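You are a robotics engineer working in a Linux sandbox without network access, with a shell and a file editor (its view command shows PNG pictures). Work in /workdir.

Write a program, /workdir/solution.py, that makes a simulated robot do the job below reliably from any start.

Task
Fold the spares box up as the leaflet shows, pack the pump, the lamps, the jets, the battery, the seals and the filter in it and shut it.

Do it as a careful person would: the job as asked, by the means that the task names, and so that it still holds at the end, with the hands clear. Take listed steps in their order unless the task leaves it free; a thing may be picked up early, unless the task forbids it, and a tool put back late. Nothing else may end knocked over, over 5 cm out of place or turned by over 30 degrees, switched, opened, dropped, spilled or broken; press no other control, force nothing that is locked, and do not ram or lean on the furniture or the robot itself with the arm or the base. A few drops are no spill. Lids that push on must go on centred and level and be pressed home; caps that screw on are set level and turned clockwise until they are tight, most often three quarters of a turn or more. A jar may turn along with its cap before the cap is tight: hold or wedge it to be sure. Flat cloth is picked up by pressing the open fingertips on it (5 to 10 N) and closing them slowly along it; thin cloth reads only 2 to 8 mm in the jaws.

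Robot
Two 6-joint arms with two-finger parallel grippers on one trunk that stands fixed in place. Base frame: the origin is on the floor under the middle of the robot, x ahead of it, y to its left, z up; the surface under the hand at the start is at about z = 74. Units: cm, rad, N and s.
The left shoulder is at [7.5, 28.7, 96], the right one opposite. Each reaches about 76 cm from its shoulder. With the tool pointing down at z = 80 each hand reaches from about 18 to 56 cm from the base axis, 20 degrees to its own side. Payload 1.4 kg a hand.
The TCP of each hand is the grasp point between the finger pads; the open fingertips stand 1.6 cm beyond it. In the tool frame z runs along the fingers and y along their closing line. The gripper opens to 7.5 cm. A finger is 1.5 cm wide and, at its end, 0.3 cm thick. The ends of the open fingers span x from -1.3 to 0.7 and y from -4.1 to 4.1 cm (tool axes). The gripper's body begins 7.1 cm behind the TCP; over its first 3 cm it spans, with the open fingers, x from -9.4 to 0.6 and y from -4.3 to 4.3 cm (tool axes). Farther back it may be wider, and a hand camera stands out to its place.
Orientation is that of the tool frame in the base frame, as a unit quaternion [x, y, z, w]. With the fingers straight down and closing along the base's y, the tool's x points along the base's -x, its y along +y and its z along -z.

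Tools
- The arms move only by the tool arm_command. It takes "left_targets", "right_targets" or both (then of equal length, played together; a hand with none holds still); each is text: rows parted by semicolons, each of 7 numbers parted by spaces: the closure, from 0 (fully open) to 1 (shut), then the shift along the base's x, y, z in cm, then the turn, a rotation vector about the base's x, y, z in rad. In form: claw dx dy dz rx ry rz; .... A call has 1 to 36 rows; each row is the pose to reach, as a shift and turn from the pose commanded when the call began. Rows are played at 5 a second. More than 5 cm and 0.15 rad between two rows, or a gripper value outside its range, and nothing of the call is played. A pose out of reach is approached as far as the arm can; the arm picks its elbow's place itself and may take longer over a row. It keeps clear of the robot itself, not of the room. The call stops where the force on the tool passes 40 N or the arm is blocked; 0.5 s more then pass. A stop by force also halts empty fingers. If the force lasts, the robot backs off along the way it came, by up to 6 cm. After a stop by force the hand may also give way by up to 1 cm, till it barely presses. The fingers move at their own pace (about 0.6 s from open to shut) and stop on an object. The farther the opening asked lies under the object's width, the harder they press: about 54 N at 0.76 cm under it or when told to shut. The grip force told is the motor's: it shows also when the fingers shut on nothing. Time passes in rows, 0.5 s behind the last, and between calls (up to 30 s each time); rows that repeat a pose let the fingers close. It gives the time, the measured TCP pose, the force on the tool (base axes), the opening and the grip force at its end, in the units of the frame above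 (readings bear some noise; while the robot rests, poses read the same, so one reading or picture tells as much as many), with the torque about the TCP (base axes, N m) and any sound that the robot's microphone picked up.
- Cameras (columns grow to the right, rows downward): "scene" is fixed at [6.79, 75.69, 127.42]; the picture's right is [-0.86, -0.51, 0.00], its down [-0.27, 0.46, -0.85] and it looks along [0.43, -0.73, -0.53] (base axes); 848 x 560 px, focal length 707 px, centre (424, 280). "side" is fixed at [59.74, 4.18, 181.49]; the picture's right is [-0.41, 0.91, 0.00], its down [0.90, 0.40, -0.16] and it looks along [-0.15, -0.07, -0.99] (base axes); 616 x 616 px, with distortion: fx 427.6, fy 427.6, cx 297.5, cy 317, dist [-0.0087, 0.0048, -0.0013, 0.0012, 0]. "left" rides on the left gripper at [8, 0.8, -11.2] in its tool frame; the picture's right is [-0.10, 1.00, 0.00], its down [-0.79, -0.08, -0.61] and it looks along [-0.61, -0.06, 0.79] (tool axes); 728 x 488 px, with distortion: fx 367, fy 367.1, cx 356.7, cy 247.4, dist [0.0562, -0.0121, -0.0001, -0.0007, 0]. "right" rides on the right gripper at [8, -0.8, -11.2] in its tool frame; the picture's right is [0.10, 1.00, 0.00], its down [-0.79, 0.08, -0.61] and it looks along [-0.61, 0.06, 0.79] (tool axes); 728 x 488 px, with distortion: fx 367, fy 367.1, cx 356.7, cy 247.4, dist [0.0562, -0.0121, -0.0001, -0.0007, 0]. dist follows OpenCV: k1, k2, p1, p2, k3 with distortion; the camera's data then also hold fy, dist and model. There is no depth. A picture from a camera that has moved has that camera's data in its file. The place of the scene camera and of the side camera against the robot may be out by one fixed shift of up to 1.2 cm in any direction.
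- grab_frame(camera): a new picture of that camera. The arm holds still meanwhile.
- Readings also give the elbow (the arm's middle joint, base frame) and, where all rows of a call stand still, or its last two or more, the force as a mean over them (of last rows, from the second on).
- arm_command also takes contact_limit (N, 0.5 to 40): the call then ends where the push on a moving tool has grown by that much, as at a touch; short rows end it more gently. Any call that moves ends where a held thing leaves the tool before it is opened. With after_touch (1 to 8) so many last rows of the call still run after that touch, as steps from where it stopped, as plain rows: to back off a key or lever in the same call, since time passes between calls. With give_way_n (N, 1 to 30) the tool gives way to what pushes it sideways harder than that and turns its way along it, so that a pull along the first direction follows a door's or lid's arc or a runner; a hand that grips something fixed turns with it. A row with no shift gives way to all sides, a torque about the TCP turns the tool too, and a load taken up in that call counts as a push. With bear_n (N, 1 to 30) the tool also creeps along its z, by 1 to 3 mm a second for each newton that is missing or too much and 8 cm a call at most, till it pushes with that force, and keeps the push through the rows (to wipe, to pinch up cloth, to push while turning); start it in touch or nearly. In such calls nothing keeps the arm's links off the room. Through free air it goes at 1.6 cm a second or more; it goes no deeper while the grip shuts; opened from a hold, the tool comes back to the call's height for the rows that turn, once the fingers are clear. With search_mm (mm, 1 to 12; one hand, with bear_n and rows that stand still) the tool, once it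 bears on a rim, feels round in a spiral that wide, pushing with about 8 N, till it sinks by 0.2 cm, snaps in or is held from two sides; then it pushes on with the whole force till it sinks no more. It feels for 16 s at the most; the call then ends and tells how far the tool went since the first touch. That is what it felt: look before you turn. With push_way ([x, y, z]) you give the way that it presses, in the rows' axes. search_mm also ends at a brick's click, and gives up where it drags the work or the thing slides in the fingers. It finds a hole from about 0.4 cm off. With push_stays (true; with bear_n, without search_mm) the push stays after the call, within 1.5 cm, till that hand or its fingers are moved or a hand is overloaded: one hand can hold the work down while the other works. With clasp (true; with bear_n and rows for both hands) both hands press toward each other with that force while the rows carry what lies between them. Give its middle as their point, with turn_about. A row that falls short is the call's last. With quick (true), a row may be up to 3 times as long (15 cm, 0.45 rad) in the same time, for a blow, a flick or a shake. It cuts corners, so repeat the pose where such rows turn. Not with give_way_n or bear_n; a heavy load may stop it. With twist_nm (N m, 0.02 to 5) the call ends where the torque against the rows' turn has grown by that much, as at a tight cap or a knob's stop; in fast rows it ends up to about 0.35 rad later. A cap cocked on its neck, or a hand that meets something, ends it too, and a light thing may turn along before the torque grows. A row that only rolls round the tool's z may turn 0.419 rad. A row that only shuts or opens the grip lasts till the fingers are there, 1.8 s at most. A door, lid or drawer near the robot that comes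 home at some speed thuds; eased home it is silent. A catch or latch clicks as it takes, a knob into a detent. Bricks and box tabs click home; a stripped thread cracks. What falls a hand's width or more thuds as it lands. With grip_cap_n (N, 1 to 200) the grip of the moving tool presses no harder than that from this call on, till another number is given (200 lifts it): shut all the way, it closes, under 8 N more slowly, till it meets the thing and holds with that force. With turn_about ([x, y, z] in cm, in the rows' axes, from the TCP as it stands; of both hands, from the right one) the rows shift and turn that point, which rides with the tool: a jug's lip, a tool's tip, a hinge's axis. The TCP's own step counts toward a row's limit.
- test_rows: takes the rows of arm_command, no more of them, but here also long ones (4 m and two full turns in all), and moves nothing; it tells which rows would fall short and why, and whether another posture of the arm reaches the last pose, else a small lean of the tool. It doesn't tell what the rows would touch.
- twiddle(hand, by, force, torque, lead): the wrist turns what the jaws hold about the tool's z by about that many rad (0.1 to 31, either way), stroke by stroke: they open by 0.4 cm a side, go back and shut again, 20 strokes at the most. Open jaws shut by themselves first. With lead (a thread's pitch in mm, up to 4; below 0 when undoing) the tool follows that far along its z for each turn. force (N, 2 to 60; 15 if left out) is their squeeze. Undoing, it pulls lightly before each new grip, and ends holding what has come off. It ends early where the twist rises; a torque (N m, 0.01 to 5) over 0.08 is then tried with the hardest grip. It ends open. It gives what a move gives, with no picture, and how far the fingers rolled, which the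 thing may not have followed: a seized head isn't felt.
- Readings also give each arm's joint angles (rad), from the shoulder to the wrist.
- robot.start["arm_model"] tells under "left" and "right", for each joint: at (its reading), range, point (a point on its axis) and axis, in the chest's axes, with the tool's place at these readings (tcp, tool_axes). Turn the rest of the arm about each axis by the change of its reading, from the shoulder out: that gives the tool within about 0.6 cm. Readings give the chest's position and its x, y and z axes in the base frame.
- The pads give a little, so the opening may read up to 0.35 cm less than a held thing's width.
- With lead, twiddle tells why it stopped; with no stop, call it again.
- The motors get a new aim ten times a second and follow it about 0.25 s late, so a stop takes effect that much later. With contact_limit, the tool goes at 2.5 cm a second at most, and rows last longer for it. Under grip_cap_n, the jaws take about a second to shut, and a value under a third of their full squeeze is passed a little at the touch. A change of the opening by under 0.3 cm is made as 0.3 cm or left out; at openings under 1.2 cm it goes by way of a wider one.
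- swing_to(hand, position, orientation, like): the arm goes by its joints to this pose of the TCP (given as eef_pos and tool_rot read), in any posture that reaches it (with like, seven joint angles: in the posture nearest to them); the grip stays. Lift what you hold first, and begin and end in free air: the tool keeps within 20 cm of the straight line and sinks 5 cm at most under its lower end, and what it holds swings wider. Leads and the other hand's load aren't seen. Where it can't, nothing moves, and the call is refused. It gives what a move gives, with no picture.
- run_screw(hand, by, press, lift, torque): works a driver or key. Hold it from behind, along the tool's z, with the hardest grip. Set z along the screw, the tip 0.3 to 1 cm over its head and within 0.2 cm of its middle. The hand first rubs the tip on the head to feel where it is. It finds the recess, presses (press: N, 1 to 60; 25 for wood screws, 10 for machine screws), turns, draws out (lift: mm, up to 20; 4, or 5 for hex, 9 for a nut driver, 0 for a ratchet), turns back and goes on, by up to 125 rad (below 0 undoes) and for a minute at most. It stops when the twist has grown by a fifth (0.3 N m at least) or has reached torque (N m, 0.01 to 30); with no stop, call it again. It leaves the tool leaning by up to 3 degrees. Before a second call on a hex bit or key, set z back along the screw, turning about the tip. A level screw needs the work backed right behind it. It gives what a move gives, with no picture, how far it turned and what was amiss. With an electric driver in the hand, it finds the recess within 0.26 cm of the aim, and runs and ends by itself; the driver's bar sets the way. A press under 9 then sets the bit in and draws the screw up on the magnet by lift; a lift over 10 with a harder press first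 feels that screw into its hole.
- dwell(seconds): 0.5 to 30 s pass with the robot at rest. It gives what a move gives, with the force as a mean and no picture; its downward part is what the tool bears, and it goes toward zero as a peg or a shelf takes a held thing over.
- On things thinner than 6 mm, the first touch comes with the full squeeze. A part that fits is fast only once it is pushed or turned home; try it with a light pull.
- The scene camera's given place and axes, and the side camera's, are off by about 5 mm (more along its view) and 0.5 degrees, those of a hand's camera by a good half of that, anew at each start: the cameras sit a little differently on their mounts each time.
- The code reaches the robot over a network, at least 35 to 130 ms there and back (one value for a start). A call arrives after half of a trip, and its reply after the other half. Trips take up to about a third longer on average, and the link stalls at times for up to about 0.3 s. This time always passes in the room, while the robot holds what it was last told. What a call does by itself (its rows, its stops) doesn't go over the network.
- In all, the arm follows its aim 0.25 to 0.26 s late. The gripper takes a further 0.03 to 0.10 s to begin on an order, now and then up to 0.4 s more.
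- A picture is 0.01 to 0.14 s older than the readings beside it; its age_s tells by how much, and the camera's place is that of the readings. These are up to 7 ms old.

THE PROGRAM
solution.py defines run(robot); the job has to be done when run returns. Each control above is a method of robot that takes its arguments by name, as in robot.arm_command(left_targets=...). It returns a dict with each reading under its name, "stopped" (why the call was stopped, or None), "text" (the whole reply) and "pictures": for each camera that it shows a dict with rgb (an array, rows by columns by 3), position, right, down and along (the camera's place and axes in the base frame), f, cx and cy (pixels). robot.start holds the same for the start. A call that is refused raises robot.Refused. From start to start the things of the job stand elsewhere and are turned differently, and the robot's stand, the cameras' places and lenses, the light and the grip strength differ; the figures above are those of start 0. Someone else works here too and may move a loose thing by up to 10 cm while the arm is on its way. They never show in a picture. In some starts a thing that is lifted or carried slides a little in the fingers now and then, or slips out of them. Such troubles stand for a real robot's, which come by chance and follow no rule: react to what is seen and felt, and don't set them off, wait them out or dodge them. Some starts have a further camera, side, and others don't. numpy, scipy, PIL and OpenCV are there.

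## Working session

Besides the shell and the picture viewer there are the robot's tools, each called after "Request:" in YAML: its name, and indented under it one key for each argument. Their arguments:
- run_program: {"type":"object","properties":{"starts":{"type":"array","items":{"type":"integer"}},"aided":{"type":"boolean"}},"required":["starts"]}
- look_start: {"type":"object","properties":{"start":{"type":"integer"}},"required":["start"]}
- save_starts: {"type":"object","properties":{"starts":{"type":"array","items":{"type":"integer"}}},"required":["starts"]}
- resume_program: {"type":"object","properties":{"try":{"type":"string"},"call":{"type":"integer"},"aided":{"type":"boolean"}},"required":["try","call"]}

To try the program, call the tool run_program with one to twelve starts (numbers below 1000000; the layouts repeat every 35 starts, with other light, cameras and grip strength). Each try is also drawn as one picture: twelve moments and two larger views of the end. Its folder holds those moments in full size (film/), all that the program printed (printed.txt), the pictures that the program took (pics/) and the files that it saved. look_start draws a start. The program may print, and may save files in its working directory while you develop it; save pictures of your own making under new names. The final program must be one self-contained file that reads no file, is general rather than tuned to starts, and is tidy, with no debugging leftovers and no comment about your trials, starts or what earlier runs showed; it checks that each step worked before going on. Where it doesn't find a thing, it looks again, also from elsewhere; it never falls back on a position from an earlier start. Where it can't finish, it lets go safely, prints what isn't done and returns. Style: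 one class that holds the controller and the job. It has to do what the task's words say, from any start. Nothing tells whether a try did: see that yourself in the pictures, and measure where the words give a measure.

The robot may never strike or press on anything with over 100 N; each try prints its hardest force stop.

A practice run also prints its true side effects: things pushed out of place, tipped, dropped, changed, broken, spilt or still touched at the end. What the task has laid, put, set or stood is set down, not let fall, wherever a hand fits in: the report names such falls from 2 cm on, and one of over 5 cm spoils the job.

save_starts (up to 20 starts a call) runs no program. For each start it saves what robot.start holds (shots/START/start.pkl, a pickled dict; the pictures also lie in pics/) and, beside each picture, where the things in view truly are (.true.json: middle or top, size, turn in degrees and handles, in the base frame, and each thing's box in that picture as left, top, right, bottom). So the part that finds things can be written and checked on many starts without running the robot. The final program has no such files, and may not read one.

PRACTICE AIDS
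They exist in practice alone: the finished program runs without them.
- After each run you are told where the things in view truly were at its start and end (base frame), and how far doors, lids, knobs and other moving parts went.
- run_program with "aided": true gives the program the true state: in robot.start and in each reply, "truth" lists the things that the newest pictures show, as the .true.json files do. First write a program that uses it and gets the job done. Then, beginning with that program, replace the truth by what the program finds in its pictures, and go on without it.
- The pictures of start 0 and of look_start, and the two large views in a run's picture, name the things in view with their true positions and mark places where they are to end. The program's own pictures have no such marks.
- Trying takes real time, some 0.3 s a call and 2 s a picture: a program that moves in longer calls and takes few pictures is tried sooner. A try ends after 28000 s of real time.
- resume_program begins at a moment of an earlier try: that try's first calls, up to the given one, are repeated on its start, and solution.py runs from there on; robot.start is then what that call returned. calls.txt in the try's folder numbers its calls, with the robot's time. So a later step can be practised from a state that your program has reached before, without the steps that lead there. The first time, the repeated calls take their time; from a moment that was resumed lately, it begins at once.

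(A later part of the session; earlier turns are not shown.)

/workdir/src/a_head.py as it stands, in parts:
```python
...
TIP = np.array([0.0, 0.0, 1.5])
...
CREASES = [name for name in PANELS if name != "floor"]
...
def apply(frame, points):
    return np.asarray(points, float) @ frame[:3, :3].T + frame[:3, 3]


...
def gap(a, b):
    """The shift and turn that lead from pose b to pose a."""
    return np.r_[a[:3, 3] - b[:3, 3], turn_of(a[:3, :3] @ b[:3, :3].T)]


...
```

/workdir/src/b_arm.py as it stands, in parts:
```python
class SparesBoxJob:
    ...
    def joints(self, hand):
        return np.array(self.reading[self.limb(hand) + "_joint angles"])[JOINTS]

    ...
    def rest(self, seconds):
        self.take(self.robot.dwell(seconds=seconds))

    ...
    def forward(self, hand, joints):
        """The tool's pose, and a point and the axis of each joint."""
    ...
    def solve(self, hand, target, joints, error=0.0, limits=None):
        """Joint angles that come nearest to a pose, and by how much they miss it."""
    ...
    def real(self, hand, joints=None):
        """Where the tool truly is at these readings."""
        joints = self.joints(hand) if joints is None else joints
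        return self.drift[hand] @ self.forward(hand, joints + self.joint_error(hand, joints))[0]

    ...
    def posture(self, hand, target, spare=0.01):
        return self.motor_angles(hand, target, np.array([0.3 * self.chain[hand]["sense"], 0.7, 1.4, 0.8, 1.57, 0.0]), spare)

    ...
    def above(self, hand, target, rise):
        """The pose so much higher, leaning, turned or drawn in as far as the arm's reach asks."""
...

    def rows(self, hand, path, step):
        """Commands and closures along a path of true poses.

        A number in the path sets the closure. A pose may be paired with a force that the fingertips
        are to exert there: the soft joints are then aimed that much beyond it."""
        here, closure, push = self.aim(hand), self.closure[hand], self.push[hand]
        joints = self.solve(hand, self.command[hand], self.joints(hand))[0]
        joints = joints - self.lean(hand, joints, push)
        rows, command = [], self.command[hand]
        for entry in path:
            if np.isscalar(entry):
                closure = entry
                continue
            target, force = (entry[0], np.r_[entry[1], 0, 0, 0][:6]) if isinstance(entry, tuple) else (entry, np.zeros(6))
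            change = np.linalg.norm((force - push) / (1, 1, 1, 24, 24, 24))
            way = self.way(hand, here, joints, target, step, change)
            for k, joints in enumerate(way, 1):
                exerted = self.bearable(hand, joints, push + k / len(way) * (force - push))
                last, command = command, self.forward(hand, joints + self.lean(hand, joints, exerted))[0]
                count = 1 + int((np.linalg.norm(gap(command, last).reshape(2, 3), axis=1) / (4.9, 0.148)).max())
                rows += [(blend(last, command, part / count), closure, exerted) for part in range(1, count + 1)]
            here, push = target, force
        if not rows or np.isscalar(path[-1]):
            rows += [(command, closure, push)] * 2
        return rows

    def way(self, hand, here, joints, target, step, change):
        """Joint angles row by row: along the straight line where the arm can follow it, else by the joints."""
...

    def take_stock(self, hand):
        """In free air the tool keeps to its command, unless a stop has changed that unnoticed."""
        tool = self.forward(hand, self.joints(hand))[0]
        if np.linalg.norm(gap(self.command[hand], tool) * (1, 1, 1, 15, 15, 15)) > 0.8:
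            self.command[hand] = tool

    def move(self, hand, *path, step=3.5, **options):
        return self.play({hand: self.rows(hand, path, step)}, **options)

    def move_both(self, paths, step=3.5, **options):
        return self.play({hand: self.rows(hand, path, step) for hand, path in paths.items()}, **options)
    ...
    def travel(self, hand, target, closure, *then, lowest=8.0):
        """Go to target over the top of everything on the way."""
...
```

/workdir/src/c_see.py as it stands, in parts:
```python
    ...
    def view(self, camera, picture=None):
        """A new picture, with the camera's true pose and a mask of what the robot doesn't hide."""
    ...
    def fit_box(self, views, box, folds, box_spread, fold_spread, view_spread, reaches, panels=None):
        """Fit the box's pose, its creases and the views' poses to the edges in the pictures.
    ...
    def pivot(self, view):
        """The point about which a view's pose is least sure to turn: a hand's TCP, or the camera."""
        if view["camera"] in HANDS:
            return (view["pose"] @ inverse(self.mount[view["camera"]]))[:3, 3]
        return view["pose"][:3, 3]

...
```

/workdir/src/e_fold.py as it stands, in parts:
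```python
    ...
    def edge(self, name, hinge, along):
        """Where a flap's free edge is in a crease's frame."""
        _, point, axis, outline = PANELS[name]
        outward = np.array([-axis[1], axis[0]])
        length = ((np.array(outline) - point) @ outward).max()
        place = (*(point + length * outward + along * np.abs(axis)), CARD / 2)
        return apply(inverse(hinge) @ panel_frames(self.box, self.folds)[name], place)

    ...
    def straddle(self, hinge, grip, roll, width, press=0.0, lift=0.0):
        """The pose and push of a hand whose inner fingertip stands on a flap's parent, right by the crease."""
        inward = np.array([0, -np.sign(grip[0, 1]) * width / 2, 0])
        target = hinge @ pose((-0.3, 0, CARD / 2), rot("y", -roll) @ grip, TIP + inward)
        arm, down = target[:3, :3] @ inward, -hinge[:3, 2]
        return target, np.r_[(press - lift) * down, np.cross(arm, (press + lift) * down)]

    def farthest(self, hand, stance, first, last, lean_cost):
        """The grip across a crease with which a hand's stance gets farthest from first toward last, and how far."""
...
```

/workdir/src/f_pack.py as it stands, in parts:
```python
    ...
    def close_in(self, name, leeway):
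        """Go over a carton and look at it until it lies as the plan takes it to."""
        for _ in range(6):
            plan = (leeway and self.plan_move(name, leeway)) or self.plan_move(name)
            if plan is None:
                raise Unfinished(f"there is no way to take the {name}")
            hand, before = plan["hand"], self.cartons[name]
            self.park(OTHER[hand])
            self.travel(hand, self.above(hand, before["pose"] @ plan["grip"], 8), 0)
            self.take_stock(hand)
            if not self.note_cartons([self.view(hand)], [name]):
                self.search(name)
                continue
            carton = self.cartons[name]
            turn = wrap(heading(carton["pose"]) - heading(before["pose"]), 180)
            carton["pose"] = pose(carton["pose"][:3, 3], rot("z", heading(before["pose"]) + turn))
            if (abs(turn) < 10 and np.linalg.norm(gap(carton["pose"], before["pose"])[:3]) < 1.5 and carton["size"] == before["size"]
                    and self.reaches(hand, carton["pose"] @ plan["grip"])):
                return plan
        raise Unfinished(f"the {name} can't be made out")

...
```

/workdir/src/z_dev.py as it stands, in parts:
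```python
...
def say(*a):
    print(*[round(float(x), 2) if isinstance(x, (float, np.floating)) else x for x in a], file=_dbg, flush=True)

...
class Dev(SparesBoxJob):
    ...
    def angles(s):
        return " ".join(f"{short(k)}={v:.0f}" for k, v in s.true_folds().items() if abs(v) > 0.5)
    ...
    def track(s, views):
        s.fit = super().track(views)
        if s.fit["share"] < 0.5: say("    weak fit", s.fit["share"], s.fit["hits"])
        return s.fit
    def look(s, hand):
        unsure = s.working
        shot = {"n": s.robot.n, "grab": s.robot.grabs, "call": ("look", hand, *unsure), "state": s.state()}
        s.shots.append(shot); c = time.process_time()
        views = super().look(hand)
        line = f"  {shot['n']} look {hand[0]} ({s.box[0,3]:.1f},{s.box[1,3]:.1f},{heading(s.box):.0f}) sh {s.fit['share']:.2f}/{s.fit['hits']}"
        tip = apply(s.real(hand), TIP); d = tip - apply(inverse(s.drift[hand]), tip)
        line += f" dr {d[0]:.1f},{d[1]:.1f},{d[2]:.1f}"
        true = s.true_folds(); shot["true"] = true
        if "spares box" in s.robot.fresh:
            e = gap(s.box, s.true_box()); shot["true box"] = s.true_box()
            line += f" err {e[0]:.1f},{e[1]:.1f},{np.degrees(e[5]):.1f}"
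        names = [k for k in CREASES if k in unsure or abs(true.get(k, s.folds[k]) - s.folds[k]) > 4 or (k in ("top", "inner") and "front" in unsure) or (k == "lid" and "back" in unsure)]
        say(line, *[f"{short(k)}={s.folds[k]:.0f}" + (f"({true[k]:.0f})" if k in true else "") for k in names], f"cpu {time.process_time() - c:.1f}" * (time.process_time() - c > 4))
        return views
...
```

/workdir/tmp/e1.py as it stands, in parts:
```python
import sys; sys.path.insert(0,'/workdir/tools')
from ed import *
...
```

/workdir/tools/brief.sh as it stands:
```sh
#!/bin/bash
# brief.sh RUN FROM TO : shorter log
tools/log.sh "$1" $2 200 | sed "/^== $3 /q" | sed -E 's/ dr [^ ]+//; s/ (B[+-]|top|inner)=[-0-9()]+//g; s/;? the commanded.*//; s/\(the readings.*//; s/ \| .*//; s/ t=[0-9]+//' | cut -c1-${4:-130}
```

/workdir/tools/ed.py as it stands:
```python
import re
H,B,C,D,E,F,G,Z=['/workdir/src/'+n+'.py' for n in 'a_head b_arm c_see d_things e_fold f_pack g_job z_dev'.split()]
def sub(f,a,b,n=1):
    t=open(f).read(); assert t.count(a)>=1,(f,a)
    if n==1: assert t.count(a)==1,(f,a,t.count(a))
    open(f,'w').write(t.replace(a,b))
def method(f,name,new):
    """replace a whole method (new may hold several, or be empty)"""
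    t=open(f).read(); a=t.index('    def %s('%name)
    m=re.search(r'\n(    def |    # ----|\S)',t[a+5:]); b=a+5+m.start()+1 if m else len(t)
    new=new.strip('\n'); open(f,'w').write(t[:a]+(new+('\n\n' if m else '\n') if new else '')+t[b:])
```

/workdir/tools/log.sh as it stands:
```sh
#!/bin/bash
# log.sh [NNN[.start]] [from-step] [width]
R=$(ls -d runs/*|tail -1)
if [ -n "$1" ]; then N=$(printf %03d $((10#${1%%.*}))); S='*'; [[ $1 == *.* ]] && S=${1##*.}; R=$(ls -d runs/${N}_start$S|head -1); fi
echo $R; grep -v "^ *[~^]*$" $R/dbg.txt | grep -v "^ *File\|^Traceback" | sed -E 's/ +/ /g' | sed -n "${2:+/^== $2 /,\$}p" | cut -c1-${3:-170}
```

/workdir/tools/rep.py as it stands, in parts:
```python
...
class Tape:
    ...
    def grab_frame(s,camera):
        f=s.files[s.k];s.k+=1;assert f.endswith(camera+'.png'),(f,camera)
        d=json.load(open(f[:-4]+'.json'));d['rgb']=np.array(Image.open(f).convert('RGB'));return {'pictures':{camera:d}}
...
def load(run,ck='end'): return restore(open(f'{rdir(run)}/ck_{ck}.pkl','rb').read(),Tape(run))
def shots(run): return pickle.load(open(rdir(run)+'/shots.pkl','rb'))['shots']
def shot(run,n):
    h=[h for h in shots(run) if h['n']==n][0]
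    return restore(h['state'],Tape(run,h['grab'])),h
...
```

```bash
cd /workdir && sed -n 1,75p src/c_see.py; grep -n "def fit_box" -A62 src/c_see.py
```

```text
    # ---------------------------------------------------------------- pictures

    def camera_pose(self, picture):
        return self.mirrored(pose(picture["position"], rotation_of([picture["right"], picture["down"], picture["along"]])))

    def view(self, camera, picture=None):
        """A new picture, with the camera's true pose and a mask of what the robot doesn't hide."""
        if picture is None:
            picture = self.robot.grab_frame(camera=self.limb(camera))["pictures"][self.limb(camera)]
        smooth = gaussian_filter(np.asarray(picture["rgb"], np.float32), (0.7, 0.7, 0))
        view = {"camera": camera, "rgb": smooth, "fx": picture["f"], "fy": self.mirror * picture.get("fy", picture["f"]),
                "cx": picture["cx"], "cy": picture["cy"], "dist": picture.get("dist", np.zeros(5)) * np.array([1, 1, self.mirror, 1, 1]),
                "warm": smooth[..., 0] - smooth[..., 2], "light": smooth.mean(2),
                "tint": np.log((smooth[..., 0] + 6) / (smooth[..., 2] + 6)), "told": self.camera_pose(picture)}
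        if camera in HANDS:
            view["joints"] = self.solve(camera, view["told"] @ inverse(self.mount[camera]), self.joints(camera))[0]
        self.place(view)
        view["clear"] = self.unhidden(view)
        return view

    def place(self, view):
        camera = view["camera"]
        if camera in HANDS:
            view["pose"] = self.real(camera, view["joints"]) @ self.mount[camera] @ self.lens_error[camera]
        else:
            view["pose"] = view["told"] @ self.lens_error[camera]

    def unhidden(self, view):
        lumps = [cuboid((-6, 16.6), (-41, 41), (84, 92))]
        for hand in HANDS:
            own = hand == view["camera"]
            joints = view["joints"] if own else self.joints(hand)
            parts = gripper_parts(self.width(hand))
            lumps += [apply(self.real(hand, joints), part) for part in (parts[:-1] if own else parts)]
            _, points, axes = self.forward(hand, joints)
            links = [*points[:5], points[4] + 6 * axes[4] * self.chain[hand]["sense"] * self.mirror]
            ball = cuboid((-3, 3), (-3, 3), (-3, 3))
            lumps += [np.vstack([a + ball, b + ball]) for a, b in zip(links, links[1:]) if not own]
        hidden = np.zeros(view["light"].shape, np.uint8)
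        for lump in lumps:
            points = (lump[:, None, None] + np.linspace(0, 1, 5)[:, None] * (lump[None] - lump[:, None])[:, :, None])
            points = points.reshape(-1, 3)
            points = points[apply(inverse(view["pose"]), points)[:, 2] > 1.0]
            if len(points) > 2:
                pixels = np.clip(project(view, points), -3000, 3000).astype(np.int32)
                cv2.fillConvexPoly(hidden, cv2.convexHull(pixels), 1)
        hidden = cv2.dilate(hidden, np.ones((11, 11) if view["camera"] in HANDS else (5, 5)))
        return (hidden == 0).astype(np.float32)

    def lens_shift(self, view):
        """How far a hand camera sits from its given place, by the outline of the open fingers."""
        hand, half = view["camera"], self.width(view["camera"]) / 2
        z = np.linspace(-3.5, 1.0, 10)
        thick = np.array([1.77, 1.57, 1.35, 1.15, 0.94, 0.76, 0.67, 0.58, 0.47, 0.39])
        deep = np.array([4.08, 3.68, 3.35, 3.03, 2.71, 2.44, 2.16, 1.76, 1.41, 0.9])
        lines = np.array([np.stack(np.broadcast_arrays(x, s * (half + y), z), 1)
                          for s in (1, -1) for x, y in ((0.6, thick), (-deep, 0))])
        level = np.log(view["light"] + 10)

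        def seen(shift):
            return project({**view, "pose": self.mount[hand] @ pose(shift)}, lines)

        shift = np.zeros(3)
        for reach in (20, 10, 4):
            pixels = seen(shift)
            normals = np.gradient(pixels, axis=1)[..., ::-1] * (1, -1)
            normals *= np.sign(normals * (pixels - pixels[[1, 0, 3, 2]]))[..., :1] / np.linalg.norm(normals, axis=2)[..., None]
            offsets = np.arange(-reach - 2, reach + 2.1, 0.5)
            values = sample(level, (pixels[:, :, None] + offsets[:, None] * normals[:, :, None]).reshape(40, -1, 2))
            found, height = peak(values[:, 4:] - values[:, :-4], offsets[2:-2])
            shift = least_squares(
                lambda x: np.r_[(((seen(x) - pixels) * normals).sum(2).ravel() - found)[height > 0.1] * 4 / reach, x / 0.4],
                shift, loss="soft_l1").x
        return shift
133:    def fit_box(self, views, box, folds, box_spread, fold_spread, view_spread, reaches, panels=None):
134-        """Fit the box's pose, its creases and the views' poses to the edges in the pictures.
135-
136-        The spreads tell how far each may be off. Returns the box, the folds, the information
137-        matrix of all unknowns and the share of the expected edges that were found."""
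138-        size = 6 + len(CREASES)
139-        spread = np.r_[box_spread, np.radians([fold_spread.get(name, 1.0) for name in CREASES]),
140-                       np.concatenate([view_spread(view) for view in views])]
141-        total, folds = np.zeros(len(spread)), dict(folds)
142-        for reach in reaches:
143-            found = []
144-            for view in views:
145-                edges = self.outline(view, box, folds, panels)
146-                near = reach if view["camera"] in HANDS else max(2, round(reach / 3))
147-                strength, offsets = self.edge_strength(view, edges, near)
148-                offset, height = peak(np.minimum(strength, 0.6 + 0.1 * strength) * (1 - 0.3 * (offsets / near) ** 2), offsets)
149-                edges["targets"] = edges["pixels"] + offset[:, None] * edges["normals"]
150-                edges["trust"] = np.where(edges["free"], 1.0 * (height > 0.2), 0.35 * (height > 0.13))
151-                edges["trust"] *= ~edges["slot"] | (reach <= 5)
152-                edges["scale"] = max(0.6, near / 5)
153-                found.append(edges)
154-            for _ in range(3):
155-                frames = panel_frames(box, folds)
156-                stack = np.array(list(frames.values()))
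157-                pivots = np.array([apply(frames[name], (*PANELS[name][1], CARD / 2)) for name in CREASES])
158-                axes = np.array([frames[name][:3, :2] @ PANELS[name][2] for name in CREASES])
159-                normal, pull, hits, expected = np.diag(spread ** -2.0), total / spread ** 2, 0, 1
160-                for k, (view, edges) in enumerate(zip(views, found)):
161-                    frame = stack[edges["panel"]]
162-                    points = np.einsum("nij,nj->ni", frame[:, :3, :3], edges["local"]) + frame[:, :3, 3]
163-                    pixels = project(view, points)
164-                    miss = ((pixels - edges["targets"]) * edges["normals"]).sum(1)
165-                    grade = np.stack([((project(view, points + 0.01 * axis) - pixels) * edges["normals"]).sum(1) / 0.01
166-                                      for axis in np.eye(3)], 1)
167-                    slope = np.zeros((len(points), len(spread)))
168-                    slope[:, :6] = np.c_[grade, np.cross(points - box[:3, 3], grade)]
169-                    slope[:, 6:size] = (np.cross(axes, points[:, None] - pivots) * grade[:, None]).sum(2) * CARRIES[edges["panel"]]
170-                    slope[:, size + 6 * k:size + 6 * k + 6] = -np.c_[grade, np.cross(points - self.pivot(view), grade)]
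171-                    weight = edges["trust"] / (1 + (miss / edges["scale"]) ** 2) / (2.5 * edges["scale"]) ** 2
172-                    normal += slope.T @ (slope * weight[:, None])
173-                    pull += slope.T @ (weight * miss)
174-                    hits += (edges["free"] & (edges["trust"] > 0) & (abs(miss) < 1.5)).sum()
175-                    expected += edges["free"].sum()
176-                step = -np.linalg.solve(normal, pull)
177-                total += step
178-                box = about(box[:3, 3], step[:6]) @ box
179-                folds = {name: folds[name] + np.degrees(step[6 + k]) for k, name in enumerate(CREASES)}
180-                for k, view in enumerate(views):
181-                    view["pose"] = about(self.pivot(view), step[size + 6 * k:size + 6 * k + 6]) @ view["pose"]
182-        return {"box": box, "folds": folds, "information": normal, "share": hits / expected, "hits": hits}
183-
184-    def pivot(self, view):
185-        """The point about which a view's pose is least sure to turn: a hand's TCP, or the camera."""
186-        if view["camera"] in HANDS:
187-            return (view["pose"] @ inverse(self.mount[view["camera"]]))[:3, 3]
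188-        return view["pose"][:3, 3]
189-
190-    # ---------------------------------------------------------------- finding the blank, calibration
191-
192-    def top_view(self, view, key, grid):
193-        pixels = project(view, grid)
194-        seen = (sample(view["clear"], pixels) > 0.99) & (apply(inverse(view["pose"]), grid)[..., 2] > 1)
195-        return sample(view[key], pixels), seen
```

```bash
cd /workdir && cat > tmp/c1.py <<'EOF'
import sys; sys.path.insert(0,'/workdir/tools')
from rep import *
for n in (109,112,125,138,151,177,190):
    s,h=shot('96.8',n);kind,hand,*unsure=h['call']
    s.drift[hand]=np.eye(4);views=[s.view(c) for c in (hand,'scene')]
    v=views[0]; told=v['pose'].copy()
    f=s.track([dict(x) for x in views])
    s.box=f['box']; s.folds.update(h['true'])
    m=dict(v)
    fit=s.fit_box([m],s.box,s.folds,np.full(6,1e-5),dict.fromkeys(CREASES,0.01),lambda _:np.repeat((1.5,0.06),3),(120,90,60,45,30,20,12,7,4,3,3))
    print(n,np.degrees(v['joints']).round(0),round(fit['share'],2),'tcp shift',s.pivot(m)-s.pivot(v),'turn',np.degrees(gap(m['pose'],told)[3:]), 'tip',apply(s.real(hand),TIP))
print(np.degrees(s.arm_error['right']),np.degrees(s.arm_error['left']))
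EOF
python3 tmp/c1.py
```

```text
109 [ 38.  37.  83.  55.  88. -18.] 0.98 tcp shift [0.39 0.06 0.16] turn [-0.99  0.3   1.  ] tip [37.27 -7.82 84.09]
112 [ 30.  63.  38.  66.  76. -51.] 0.97 tcp shift [-2.19 -0.55 -2.15] turn [-3.83  4.81  1.5 ] tip [51.08 -4.16 82.79]
125 [ 27.  60.  53.  51.  69. -54.] 0.91 tcp shift [-0.05  0.45 -0.21] turn [-0.46  0.04  1.12] tip [51.52 -4.71 78.19]
138 [ 28.  56.  54.  49.  68. -52.] 0.94 tcp shift [-0.23  0.44  0.31] turn [-1.88  0.35  1.1 ] tip [52.43 -3.56 81.25]
151 [ 27.  56.  55.  48.  68. -53.] 0.96 tcp shift [-0.11  0.41  0.21] turn [-1.61  0.31  1.2 ] tip [52.5  -3.63 81.27]
177 [ 31.  65.  34.  65.  78. -50.] 0.15 tcp shift [ 0.38 -0.13  1.14] turn [-2.25  1.28 -0.64] tip [52.25 -3.34 82.63]
190 [ 32.  63.  40.  63.  80. -49.] 0.97 tcp shift [-1.1  -0.19 -0.97] turn [-2.46  2.42  1.33] tip [50.99 -3.57 81.43]
[-1.09  1.07 -0.06  4.27  1.68  0.58  0.01 -0.    0.07] [ 3.06 -0.7   0.54 -2.33  2.98  0.67  0.2   0.14  0.03]
```

```bash
cd /workdir && cat > tmp/c1.py <<'EOF'
import sys; sys.path.insert(0,'/workdir/tools')
from rep import *
for h in shots('96.8'):
    n=h['n']
    if h['call'][0]!='look': continue
    s,h=shot('96.8',n);kind,hand,*unsure=h['call']
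    f=s.robot.files[s.robot.k]; d=json.load(open(f[:-4]+'.json'))
    v=s.view(hand)
    cmd=s.solve(hand,s.command[hand],s.joints(hand))[0]
    print(n,'state',np.degrees(s.joints(hand)).round(1),'pic-state',np.degrees(v['joints']-s.joints(hand)).round(1),'cmd-state',np.degrees(cmd-s.joints(hand)).round(1),d.get('age_s'))
EOF
python3 tmp/c1.py; sed -n 108,116p runs/096_start8/calls.txt
```

```text
98 state [  5.9  57.7  55.5  45.6  76.2 -37.3] pic-state [-0.1 -0.   0.   0.  -0.1 -0.1] cmd-state [-0.   0.2  0.  -0.2 -0.2 -0.1] 0.039
109 state [ 38.1  36.7  82.6  55.   87.8 -17.5] pic-state [-0.1 -0.2  0.1 -0.1  0.  -0.1] cmd-state [ 0.2  0.  -0.1  0.4  0.5 -0.1] 0.022
112 state [ 30.4  62.6  37.7  65.8  76.4 -50.7] pic-state [-0.2  0.5  0.3  0.  -0.1 -0. ] cmd-state [-0.4  2.4 -0.6  1.6 -0.5 -0.5] 0.043
125 state [ 27.2  60.3  53.3  50.8  68.9 -54.4] pic-state [-0.2  0.  -0.1  0.  -0.1 -0.1] cmd-state [ 0.6 -3.1  0.4 -1.7  0.1  1.1] 0.039
138 state [ 27.6  56.4  54.4  48.7  68.4 -52.2] pic-state [-0.1  0.   0.1 -0.1 -0.1 -0.1] cmd-state [-0.5 -0.   0.3  0.2 -0.1 -0.1] 0.046
151 state [ 27.4  55.9  55.3  47.9  68.  -52.4] pic-state [-0.2 -0.   0.1 -0.1 -0.1 -0.1] cmd-state [-0.7  0.3 -0.2  0.5 -0.2 -0.2] 0.032
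166 state [ 27.2  55.4  56.7  47.4  67.7 -52.3] pic-state [-0.2 -0.  -0.3  0.1 -0.1  0. ] cmd-state [-0.4  0.   0.1  0.1  0.1 -0.1] 0.025
177 state [ 31.2  65.1  33.4  65.4  78.3 -50.3] pic-state [-0.2 -0.4  0.5  0.  -0.1 -0.1] cmd-state [-0.4  1.3  0.8  0.4 -0.   0. ] 0.026
190 state [ 32.1  63.2  39.7  62.8  79.6 -49. ] pic-state [ 0.1 -0.1  0.5 -0.   0.  -0. ] cmd-state [ 0.1  0.9 -0.7  1.1 -0.3  0.1] 0.036
203 state [ 32.4  62.7  41.1  61.4  79.9 -48. ] pic-state [-0.1  0.1  0.4 -0.1 -0.1 -0.1] cmd-state [-0.1  1.6 -2.5  2.  -0.4  0.2] 0.021
216 state [ 46.6  45.7 106.2 -16.3 118.9 -49.1] pic-state [ 0.2 -0.2  0.3 -0.3 -0.   0.2] cmd-state [0. 0. 0. 0. 0. 0.] 0.03
219 state [ 32.   66.8  31.8  69.3  74.9 -51.5] pic-state [-0.2  1.  -0.1  0.3 -0.1 -0.1] cmd-state [ 0.1  1.4 -1.4  1.6  1.9  0.6] 0.032
232 state [ 32.4  62.6  39.3  63.4  80.  -50.7] pic-state [-0.1  0.   0.3 -0.1 -0.  -0.1] cmd-state [ 0.3  0.8  1.3 -0.7 -0.7  0.1] 0.04
236 state [ 22.9  22.9 119.5  22.5  91.6  29. ] pic-state [-0.1 -0.   0.1  0.1  0.  -0.1] cmd-state [-0.2 -0.4 -1.9  3.   1.4 -0.1] 0.022
246 state [ 37.6  34.5  85.5  53.8  88.5 -17.9] pic-state [-0.2 -0.1  0.1 -0.2 -0.1 -0.2] cmd-state [ 0.2  0.9 -1.5  1.4 -0.8 -0.3] 0.044
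249 state [ 29.2  63.1  39.   65.5  75.9 -54.1] pic-state [-0.1  0.3 -0.1  0.3 -0.1 -0.1] cmd-state [ 0.1  2.6 -3.4  3.2 -0.4 -0.2] 0.045
259 state [ 30.7  64.7  37.2  66.1  79.7 -54.6] pic-state [-0.   0.2  0.2 -0.  -0.1 -0. ] cmd-state [-0.  -0.1  0.2 -1.  -1.   0.1] 0.05
269 state [ 30.9  63.2  42.4  63.4  79.5 -54. ] pic-state [-0.2  0.4 -0.7  0.3 -0.1 -0.1] cmd-state [ 0.2 -0.2 -1.4 -0.3 -0.6  0.5] 0.029
282 state [ 31.2  62.8  34.   65.9  78.9 -52.1] pic-state [-0.1 -0.5  0.7  0.  -0.1 -0.1] cmd-state [-0.1  1.3  2.3  0.8 -0.1  0.3] 0.019
108 140.5 s arm_command
109 142.9 s arm_command
110 143.0 s grab_frame
111 143.1 s grab_frame
112 145.7 s arm_command
113 145.7 s grab_frame
114 145.9 s grab_frame
115 147.4 s arm_command
116 148.2 s arm_command
```

```bash
cd /workdir && cat tools/build.py; ls exp | tail -3; grep -o '"[a-z_ ]*":' runs/096_start8/pics/*113*.json | head -20
```

```text
"""build.py [exp.py|- [ck.pkl|RUN:STEP] [last=N]] : no args -> the final program"""
import sys,glob,base64,zlib,pickle
parts=sorted(glob.glob('src/[a-h]_*.py'))
txt=''.join(open(f).read() for f in parts)
args=[a for a in sys.argv[1:] if '=' not in a];opts=[a for a in sys.argv[1:] if '=' in a]
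if args:
    txt+=open('src/z_dev.py').read()
    st=None
    if len(args)>1:
        f=args[1]
        raw=None
        if ':' in f:
            r,k=f.split(':');r,_,sn=r.partition('.');R=glob.glob(f'runs/{int(r):03d}_start{sn or "*"}')[0];f=R+f'/ck_{k}.pkl'
            if k[0]=='@': raw=[h for h in pickle.load(open(R+'/shots.pkl','rb'))['shots'] if h['n']==int(k[1:])][0]['state']
        raw=raw or open(f,'rb').read();st=base64.b64encode(zlib.compress(raw)).decode();print('resume',f.split('/ck')[0],'call',pickle.loads(raw)['_n'])
    txt+='\nSTATE = %r\n'%st+(open(args[0]).read() if args[0]!='-' else 'class Exp(Dev): pass\n')
    txt+=''.join(f'Exp.{o}\n' for o in opts)
    txt+='''
def run(robot):
    s = Exp(robot, STATE)
    try:
        s.exp()
    except Exception:
        say("".join(traceback.format_exc().splitlines(True)[-14:])); print(traceback.format_exc()[-150:])
    s.ck('end')
    pickle.dump({"grabs": s.robot.grabs, "shots": s.shots}, open("shots.pkl", "wb"))
'''
else:
    txt+='\n\ndef run(robot):\n    SparesBoxJob(robot).run()\n'
open('solution.py','w').write(txt);compile(txt,'solution.py','exec');print(len(txt.split('\n')),'lines')
y2.py
y3.py
y4.py
"position":
"right":
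"down":
"along":
"f":
"cx":
"cy":
"fy":
"dist":
"model":
"age_s":
```

```bash
cd /workdir && cat > exp/z1.py <<'EOF'
class Exp(Dev):
    def exp(s):
        s.look("right")
        name, along, hand = ("side", 1), -4, "right"
        hinge = s.hinge(name, along); edge = s.edge(name, hinge, along)
        first, grip, roll = s.farthest(hand, lambda grip, roll: s.straddle(hinge, grip, roll, edge[0])[0], -3.3, 46, 0.6)
        over = s.above(hand, first, 7)
        s.travel(hand, over, 0.3)
        raw = []
        for k in range(6):
            r = s.robot.grab_frame(camera="right"); raw.append(r)
            if k >= 3: s.rest(0.6)
        for r in raw:
            if "right_joint angles" in r: s.reading = r
            s.drift[hand] = np.eye(4)
            v = s.view(hand, r["pictures"]["right"]); m = dict(v)
            fit = s.fit_box([m], s.box, s.folds, np.full(6, 1e-5), dict.fromkeys(CREASES, 0.01), lambda _: np.repeat((1.5, 0.06), 3), (120, 90, 60, 45, 30, 20, 12, 7, 4, 3, 3))
            say(r.get("t"), np.degrees(v["joints"]).round(1), round(fit["share"], 2), "shift", s.pivot(m) - s.pivot(v), "turn", np.degrees(gap(m["pose"], v["pose"])[3:]), r.get("right_contact_force"))
        say(list(raw[0]))
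EOF
python3 tools/build.py exp/z1.py 96.8:@109
```

```text
resume runs/096_start8 call 109
2052 lines
```

Request:
resume_program:
  try: "runs/096_start8"
  call: 109
  aided: true

```text
start 8: the program ran to its end; ended at 150 s after 12 calls; force stops 0; side effects: none; picture: runs/097_start8/film.png
truly, at the start (base frame, cm): spares box middle [45.0, -8.5, 74.1], turned 45.0 degrees; pump middle [35.8, 27.3, 75.0], turned -117.0 degrees; spares box inside top [44.9, -8.4, 74.3], turned 45.0 degrees; lamps middle [57.7, 23.5, 74.8], turned 148.0 degrees; jets middle [55.0, 43.0, 74.9], turned 149.0 degrees; battery middle [36.5, -42.8, 75.0], turned 2.0 degrees; seals middle [36.7, -34.8, 74.8], turned -116.0 degrees; filter middle [51.2, -32.6, 75.0], turned 167.0 degrees; spares box left side middle [35.9, -17.6, 74.1], turned to 0.0 degrees (shut 90.0, open 0.0); spares box left front ear middle [43.6, -25.2, 74.1], turned to -0.0 degrees (shut 90.0, open 0.0); spares box left back ear middle [28.3, -10.0, 74.1], turned to 0.0 degrees (shut 90.0, open 0.0); spares box front wall middle [52.7, -16.2, 74.1], turned to -0.0 degrees (shut 90.0, open 0.0); spares box wall top middle [54.8, -18.3, 74.1], turned to -0.0 degrees (shut 90.0, open 0.0); spares box inner wall middle [56.9, -20.4, 74.1], turned to -0.0 degrees (shut 90.0, open 0.0); spares box back wall middle [37.3, -0.9, 74.1], turned to -0.0 degrees (shut 90.0, open 0.0); spares box left lid wing middle [21.5, -1.7, 74.1], turned to 0.0 degrees (shut 90.0, open 0.0)
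truly, at the end (base frame, cm): spares box middle [40.9, 2.6, 74.1], turned -8.0 degrees; pump middle [37.9, 42.7, 75.0], turned -158.0 degrees; spares box inside top [40.9, 2.7, 74.3], turned -8.0 degrees; lamps middle [46.5, 43.3, 74.8], turned -164.0 degrees; jets middle [55.0, 43.0, 74.9], turned 149.0 degrees; battery middle [36.5, -42.8, 75.0], turned 2.0 degrees; seals middle [36.7, -34.8, 74.8], turned -116.0 degrees; filter middle [47.8, -37.8, 75.0], turned 169.0 degrees; spares box right front ear middle [52.2, -9.8, 74.2], turned to 0.1 degrees (shut 90.0, open 0.0); spares box right side middle [53.6, 0.8, 74.2], turned to 0.2 degrees (shut 90.0, open 0.0); spares box front wall middle [39.5, -8.2, 74.2], turned to 0.0 degrees (shut 90.0, open 0.0); spares box wall top middle [39.1, -11.1, 74.2], turned to -0.0 degrees (shut 90.0, open 0.0); spares box inner wall middle [38.7, -14.0, 74.2], turned to -0.0 degrees (shut 90.0, open 0.0); spares box right back ear middle [55.1, 11.5, 74.2], turned to 0.1 degrees (shut 90.0, open 0.0); spares box back wall middle [42.4, 13.3, 74.1], turned to 0.0 degrees (shut 90.0, open 0.0); spares box left front ear middle [26.8, -6.4, 74.2], turned to 0.0 degrees (shut 90.0, open 0.0)
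truly, parts that move: spares box left side turns from 90 (shut) to 0 (open) degrees: 0 at the start, 0 to 0.1 on the way, 0.1 at the end; spares box left front ear turns from 90 (shut) to 0 (open) degrees: -0 at the start, -0 to -0 on the way, 0 at the end; spares box left back ear turns from 90 (shut) to 0 (open) degrees: 0 at the start, 0 to 0 on the way, 0 at the end; spares box front wall turns from 90 (shut) to 0 (open) degrees: -0 at the start, -0 to -0 on the way, 0 at the end; spares box wall top turns from 90 (shut) to 0 (open) degrees: -0 at the start, -0 to -0 on the way, -0 at the end; spares box inner wall turns from 90 (shut) to 0 (open) degrees: -0 at the start, -0 to -0 on the way, -0 at the end; spares box back wall turns from 90 (shut) to 0 (open) degrees: -0 at the start, -0 to -0 on the way, 0 at the end; spares box left lid wing turns from 90 (shut) to 0 (open) degrees: 0 at the start, 0 to 0.1 on the way, 0.1 at the end
```

```bash
cd /workdir && cat runs/097_start8/dbg.txt | cut -c1-250
```

```text
  109 look r (40.0,1.9,-9) sh 0.89/292 dr 0.3,0.1,0.1 err -0.9,-0.7,-0.6 S+=2(0) 
None [ 30.2  65.4  37.4  67.4  76.3 -51.2] 0.94 shift [-1.83 -0.7  -1.26] turn [-3.02  2.8   1.15] None
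None [ 30.2  65.4  37.3  67.3  76.3 -51.2] 0.96 shift [-1.55 -0.58 -1.19] turn [-2.78  2.77  1.2 ] None
None [ 30.2  65.4  37.2  67.4  76.3 -51.2] 0.97 shift [-1.38 -0.47 -1.  ] turn [-2.62  2.35  1.25] None
None [ 30.1  65.3  36.5  67.5  76.1 -51.2] 0.98 shift [-1.32 -0.39 -0.84] turn [-2.47  2.    1.34] None
None [ 30.2  65.2  37.1  67.2  76.2 -51.2] 0.98 shift [-0.59 -0.02  0.16] turn [-1.36  0.07  1.26] None
None [ 30.2  65.2  37.   67.3  76.2 -51.2] 0.98 shift [-0.6  -0.04  0.16] turn [-1.36  0.07  1.24] None
['stopped', 'text', 'taken', 'truth', 'pictures']
```

```bash
cd /workdir && cat > tmp/c1.py <<'EOF'
import sys; sys.path.insert(0,'/workdir/tools')
from rep import *
s,h=shot('96.8',109)
s.look('right')
name, along, hand = ("side", 1), -4, "right"
hinge = s.hinge(name, along); edge = s.edge(name, hinge, along)
first, grip, roll = s.farthest(hand, lambda grip, roll: s.straddle(hinge, grip, roll, edge[0])[0], -3.3, 46, 0.6)
over = s.above(hand, first, 7)
def play(rows,**k):
    q=s.joints(hand)
    for c,cl,f in rows[hand]:
        q,m=s.solve(hand,c,q); print(np.degrees(q).round(0),c[:3,3],round(m,2))
s.play=play
s.travel(hand,over,0.3)
print(np.degrees(s.posture(hand,first)[0]))
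EOF
python3 tmp/c1.py
```

```text
[ 37.  41.  77.  56.  86. -24.] [40.72 -5.19 85.7 ] 0.0
[ 35.  45.  70.  57.  84. -31.] [43.4  -4.62 85.35] 0.0
[ 33.  50.  62.  59.  81. -38.] [46.08 -4.05 84.99] 0.0
[ 32.  56.  51.  62.  79. -45.] [48.75 -3.49 84.63] 0.0
[ 30.  65.  35.  69.  76. -51.] [51.42 -2.92 84.27] 0.0
[ 30.  65.  35.  69.  76. -51.] [51.42 -2.92 84.27] 0.0
[ 30.  65.  37.  67.  76. -51.] [51.43 -2.9  83.41] 0.0
[ 30.17  75.32  32.5   61.63  75.87 -51.1 ]
```

```bash
cd /workdir && cat > tmp/e1.py <<'EOF'
import sys; sys.path.insert(0,'/workdir/tools')
from ed import *
sub(B,'''    def rows(self, hand, path, step):
        """Commands and closures along a path of true poses.

        A number in the path sets the closure. A pose may be paired with a force that the fingertips
        are to exert there: the soft joints are then aimed that much beyond it."""''','''    def rows(self, hand, path, step, elbow_pace=np.inf):
        """Commands and closures along a path of true poses.

        A number in the path sets the closure. A pose may be paired with a force that the fingertips
        are to exert there: the soft joints are then aimed that much beyond it. In one row the elbow
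        turns by no more than elbow_pace times its bend: a nearly straight arm sways when it is hurried."""''')
sub(B,'''            way = self.way(hand, here, joints, target, step, change)
            for k, joints in enumerate(way, 1):
''','''            way = self.way(hand, here, joints, target, step, change)
            elbow = np.maximum([angles[2] for angles in (joints, *way)], 0.4)
            for k, joints in enumerate(way, 1):
''')
sub(B,'''                count = 1 + int((np.linalg.norm(gap(command, last).reshape(2, 3), axis=1) / (4.9, 0.148)).max())
''','''                lengths = np.linalg.norm(gap(command, last).reshape(2, 3), axis=1) / (4.9, 0.148)
                count = 1 + int(max(*lengths, abs(np.log(elbow[k] / elbow[k - 1])) / elbow_pace))
''')
sub(B,'''return self.play({hand: self.rows(hand, path, step)}, **options)''','''return self.play({hand: self.rows(hand, path, step, 0.11)}, **options)''')
method(B,'take_stock','''    def take_stock(self, hand):
        """In free air the tool comes to rest at its command, unless a stop has changed that unnoticed."""
        def astray():
            return np.linalg.norm(gap(self.command[hand], self.forward(hand, self.joints(hand))[0]) * (1, 1, 1, 15, 15, 15))

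        if astray() > 0.6:
            self.rest(1)
        if astray() > 0.9:
            self.command[hand] = self.forward(hand, self.joints(hand))[0]
''')
sub(C,'''                normal, pull, hits, expected = np.diag(spread ** -2.0), total / spread ** 2, 0, 1
''','''                normal, pull, hits, expected = np.diag(spread ** -2.0), total / spread ** 2, [], []
''')
sub(C,'''                    hits += (edges["free"] & (edges["trust"] > 0) & (abs(miss) < 1.5)).sum()
                    expected += edges["free"].sum()
''','''                    hits.append((edges["free"] & (edges["trust"] > 0) & (abs(miss) < 1.5)).sum())
                    expected.append(edges["free"].sum())
''')
sub(C,'''        return {"box": box, "folds": folds, "information": normal, "share": hits / expected, "hits": hits}''','''        return {"box": box, "folds": folds, "information": normal, "hits": sum(hits), "share": sum(hits) / (sum(expected) + 1),
                "first share": (hits[0] + 5) / (expected[0] + 5)}''')
sub(Z,'''sh {s.fit['share']:.2f}/{s.fit['hits']}"''','''sh {s.fit['first share']:.2f},{s.fit['share']:.2f}/{s.fit['hits']}"''')
EOF
python3 tmp/e1.py; tools/brief.sh 96.11 11 13 150 | head -40;  tools/brief.sh 96.13 11 13 150 | head -44
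```

```text
runs/096_start11
== 11 the lid's flap call 462 t 780
 462 pry left flap lid
 462 carry
 464 look r (41.3,0.4,20) sh 0.68/205 err 0.7,-0.2,0.2 flap=0 
 470 look r (39.3,-0.5,-4) sh 0.80/267 err 0.8,-0.2,-0.3 flap=1 
 474 look l (39.3,-0.6,-4) sh 0.73/228 err 0.8,-0.3,-0.3 flap=-1(1) 
 484 look l (39.3,-0.3,-4) sh 0.72/223 err 0.8,-0.3,-0.3 flap=20(23) 
 486 pry left flap lid
 495 look l (39.3,-0.2,-5) sh 0.65/177 err 0.8,-0.3,-0.6 flap=40(38) 
 497 lift_lid
 499 look r (39.3,-0.1,-4) sh 0.80/268 err 0.8,-0.2,-0.4 flap=45 
 504 look l (39.3,-0.1,-5) sh 0.76/181 err 0.8,-0.2,-0.6 flap=39(38) 
 weak fit 0.36 87
 518 look l (40.1,-6.3,-16) sh 0.36/87 err 1.9,-3.9,-10.7 back=7 lid=22(9) 
== 12 the back wall call 520 t 874
 520 push_back_up
 520 carry
 522 look r (39.4,-4.0,-9) sh 0.80/241 err 0.8,-0.5,0.4 back=-1 lid=9 
 528 look r (38.9,-0.4,-5) sh 0.80/260 err 0.8,-0.3,0.3 back=1 lid=9 
 531 look r (38.9,-0.4,-5) sh 0.81/300 err 0.8,-0.3,0.3 back=0 lid=9 
 537 look l (39.0,-0.5,-5) sh 0.69/298 err 0.9,-0.4,0.3 back=-1 lid=11 
 weak fit 0.25 92
 weak fit 0.28 134
 weak fit 0.29 161
 s.exp()
 step()
 self.look("right")
 views = super().look(hand)
 raise Unfinished("the box can't be made out")
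<run_path>.Unfinished: the box can't be made out
runs/096_start13
== 11 the lid's flap call 518 t 847
 518 pry left flap lid
 519 look l (40.2,0.2,-7) sh 0.87/303 err -1.3,0.7,0.3 flap=0(1) 
 531 look l (40.2,0.2,-7) sh 0.83/285 err -1.3,0.7,0.3 flap=23(24) 
 533 pry left flap lid
 543 look l (40.2,0.2,-7) sh 0.84/286 err -1.3,0.7,0.4 flap=41(41) 
 545 lift_lid
 547 look r (40.2,0.2,-6) sh 0.82/280 err -1.3,0.7,0.6 flap=46 
 555 look l (40.2,0.1,-7) sh 0.82/241 err -1.3,0.6,0.5 flap=41(41) 
 weak fit 0.31 88
 weak fit 0.42 212
 569 look l (39.7,-4.7,-7) sh 0.42/212 err -1.2,-0.7,-0.3 back=38 lid=-3 cpu 4.8
== 12 the back wall call 575 t 938
 575 push_back_up
 575 carry
 577 look r (40.2,-4.6,-14) sh 0.82/254 err -1.2,0.7,0.4 back=0 lid=-0 
 583 look r (39.1,-0.4,-6) sh 0.80/238 err -1.3,0.7,0.3 back=-0 lid=0 
 586 look r (39.1,-0.5,-5) sh 0.83/280 err -1.3,0.6,0.5 back=-2 lid=2 
 594 look l (39.1,-0.5,-6) sh 0.68/266 err -1.3,0.6,0.5 back=0 lid=0(-0) 
 ! stopped 598 push_back_up<raise_back<exp stopped in row 4 (right hand): the force on the tool passed its limit at 40 N 
 604 look r (37.8,-21.9,-3) sh 0.78/298 err -1.2,0.5,0.2 back=0(0) lid=-0(-0) 
 606 push_back_up
 606 carry
 607 look r (37.8,-21.8,-3) sh 0.73/209 err -1.2,0.6,0.4 back=-0 lid=0 
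 613 look r (39.1,-0.5,-5) sh 0.76/227 err -1.2,0.6,-0.1 back=-0 lid=0 
 616 look r (39.1,-0.5,-5) sh 0.82/271 err -1.2,0.6,0.1 back=-1 lid=1 
 623 look l (39.1,-0.6,-5) sh 0.67/260 err -1.2,0.5,0.1 back=-1 lid=1(-0) 
 ! stopped 627 push_back_up<raise_back<exp stopped in row 4 (right hand): the force on the tool passed its limit at 40 N 
 633 look r (37.1,-21.6,-5) sh 0.80/308 err -1.2,0.5,0.2 back=0(0) lid=0(-0) 
 635 push_back_up
 635 carry
 636 look r (37.1,-21.4,-5) sh 0.77/222 err -1.2,0.7,0.3 back=0 lid=-0 
 642 look r (39.2,-0.5,-5) sh 0.78/233 err -1.2,0.6,0.0 back=0 lid=-0 
 645 look r (39.2,-0.5,-5) sh 0.82/274 err -1.2,0.6,0.2 back=-2 lid=2 
 650 look l (39.2,-0.5,-5) sh 0.69/266 err -1.2,0.6,0.2 back=-0 lid=0(-0) 
 ! stopped 653 push_back_up<raise_back<exp stopped in row 4 (right hand): the force on the tool passed its limit at 40 N 
 ! stopped 655 push_back_up<raise_back<exp stopped in row 2 (right hand): the force on the tool passed its limit at 40 N 
 660 look r (37.4,-22.3,-2) sh 0.80/308 err -1.2,0.5,-0.5 back=-0(-0) lid=1(0) 
 s.exp()
 step()
 raise Unfinished("the back wall doesn't stay up")
<run_path>.Unfinished: the back wall doesn't stay up
```

```bash
cd /workdir && for s in 0 3 4 20 22 11 13; do echo "## $s"; grep -h " look " runs/096_start$s/dbg.txt | awk '{split($6,a,"/"); if (a[1]<0.6) print}' | cut -c1-130 | head -8; done; sed -n 196,247p src/c_see.py
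```

```text
## 0
## 3
  609 look l (38.9,-0.4,-4) sh 0.58/164 dr -0.2,-0.1,-0.1 err 0.2,-1.2,0.2 
  717 look r (38.5,0.2,-5) sh 0.57/130 dr -0.0,-0.2,-0.0 err -0.2,-0.6,-0.7 
  744 look r (38.8,0.3,-4) sh 0.51/120 dr 0.0,0.0,-0.0 err 0.1,-0.5,0.4 lid=63(78) 
## 4
## 20
  485 look l (41.0,-0.1,-4) sh 0.55/127 dr 0.5,-0.3,0.2 err 0.5,0.2,-0.0 flap=41(40) 
  531 look l (41.0,-0.4,-4) sh 0.57/152 dr 0.1,-0.2,-0.1 err 0.6,-0.1,0.1 
## 22
## 11
  452 look l (41.9,0.3,20) sh 0.59/186 dr -0.2,-0.1,0.3 err 0.8,-0.3,0.4 W-=87(87) 
  460 look l (41.4,0.3,20) sh 0.56/175 dr -0.2,-0.0,0.2 err 0.8,-0.3,0.4 W-=88(89) 
  518 look l (40.1,-6.3,-16) sh 0.36/87 dr -0.0,-0.2,0.1 err 1.9,-3.9,-10.7 back=7 lid=22(9) 
## 13
  569 look l (39.7,-4.7,-7) sh 0.42/212 dr -0.3,-0.2,-0.1 err -1.2,-0.7,-0.3 back=38 lid=-3 cpu 4.8
        return sample(view[key], pixels), seen

    def find_box(self, views, yaws):
        """The box's rough pose: its shape, as each camera would see it, is slid and turned over the card-coloured places."""
        cell = 0.75
        grid = table_grid(np.arange(-15, 105, cell), np.arange(-75, 75, cell), TABLE + CARD)
        span = np.arange(-49, 50) * cell
        votes = []
        for view in views:
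            tint, seen = self.top_view(view, "tint", grid)
            votes.append((seen * np.clip((tint - 0.27) / 0.12, -1, 1) * (tint < 0.95)).astype(np.float32))
        flat = max(map(abs, self.folds.values())) < 5
        best = (-np.inf, None)
        for yaw in yaws:
            frames = panel_frames(pose(self.box[:3, 3], rot("z", yaw)), self.folds)
            points = table_grid(span, span, CARD).reshape(-1, 3) + self.box[:3, 3]
            scores = 0
            for view, vote in [(views[0], sum(votes))] if flat else zip(views, votes):
                shape = self.covered(frames, view["pose"][:3, 3], points, 0.2)[1].reshape(99, 99).astype(np.float32)
                scores = scores + cv2.matchTemplate(vote, shape, cv2.TM_CCORR)
            i, j = np.unravel_index(scores.argmax(), scores.shape)
            if scores[i, j] > best[0]:
                best = (scores[i, j], pose(grid[i + 49, j + 49] - (0, 0, CARD), rot("z", yaw)))
        return best[1] if best[0] * cell ** 2 > 250 else None

    def scan_folds(self, views, box, folds, name):
        """The angles of a crease, and of the creases that go with it, that agree best with the pictures."""
        coarse = np.arange(0, 97, 6.0)
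        options = {"front": [{"front": a, "top": b, "inner": b} for a in coarse for b in coarse],
                   "back": [{"back": a, "lid": b} for a in coarse for b in coarse]}
        options = options.get(name, [{name: a} for a in np.arange(0, 124, 3.0)])
        moved = CARRIES[:, CREASES.index(name)]
        scores = np.array([-0.02 * sum(abs(angle - folds[key]) for key, angle in option.items()) for option in options])

        def parts(option, wanted):
            return {key: frame for (key, frame), taken in zip(panel_frames(box, {**folds, **option}).items(), wanted) if taken}

        for view in views:
            eye = view["pose"][:3, 3]
            crease = apply(parts({}, moved)[name], (*PANELS[name][1], 0))
            span = np.linspace(-24, 24, 61)
            points = table_grid(span, span, 0).reshape(-1, 3) @ view["pose"][:3, :3].T + crease
            tint, seen = self.top_view(view, "tint", points)
            seen &= ~self.covered(parts({}, ~moved), eye, points, 0.3)[1]
            points, votes = points[seen], 0.3 * np.clip((tint[seen] - 0.27) / 0.12, -1, 1)
            scores += [votes[self.covered(parts(option, moved), eye, points, 0.0)[1]].sum() for option in options]
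        for k in np.argsort(-scores)[:45]:
            for view in views:
                edges = self.outline(view, box, {**folds, **options[k]}, moved)
                strength, _ = self.edge_strength(view, edges, 4 if view["camera"] in HANDS else 1)
                scores[k] += 100 + (np.clip(strength.max(1, initial=0), 0, 0.45) - 0.17).sum()
        return options[scores.argmax()]
```

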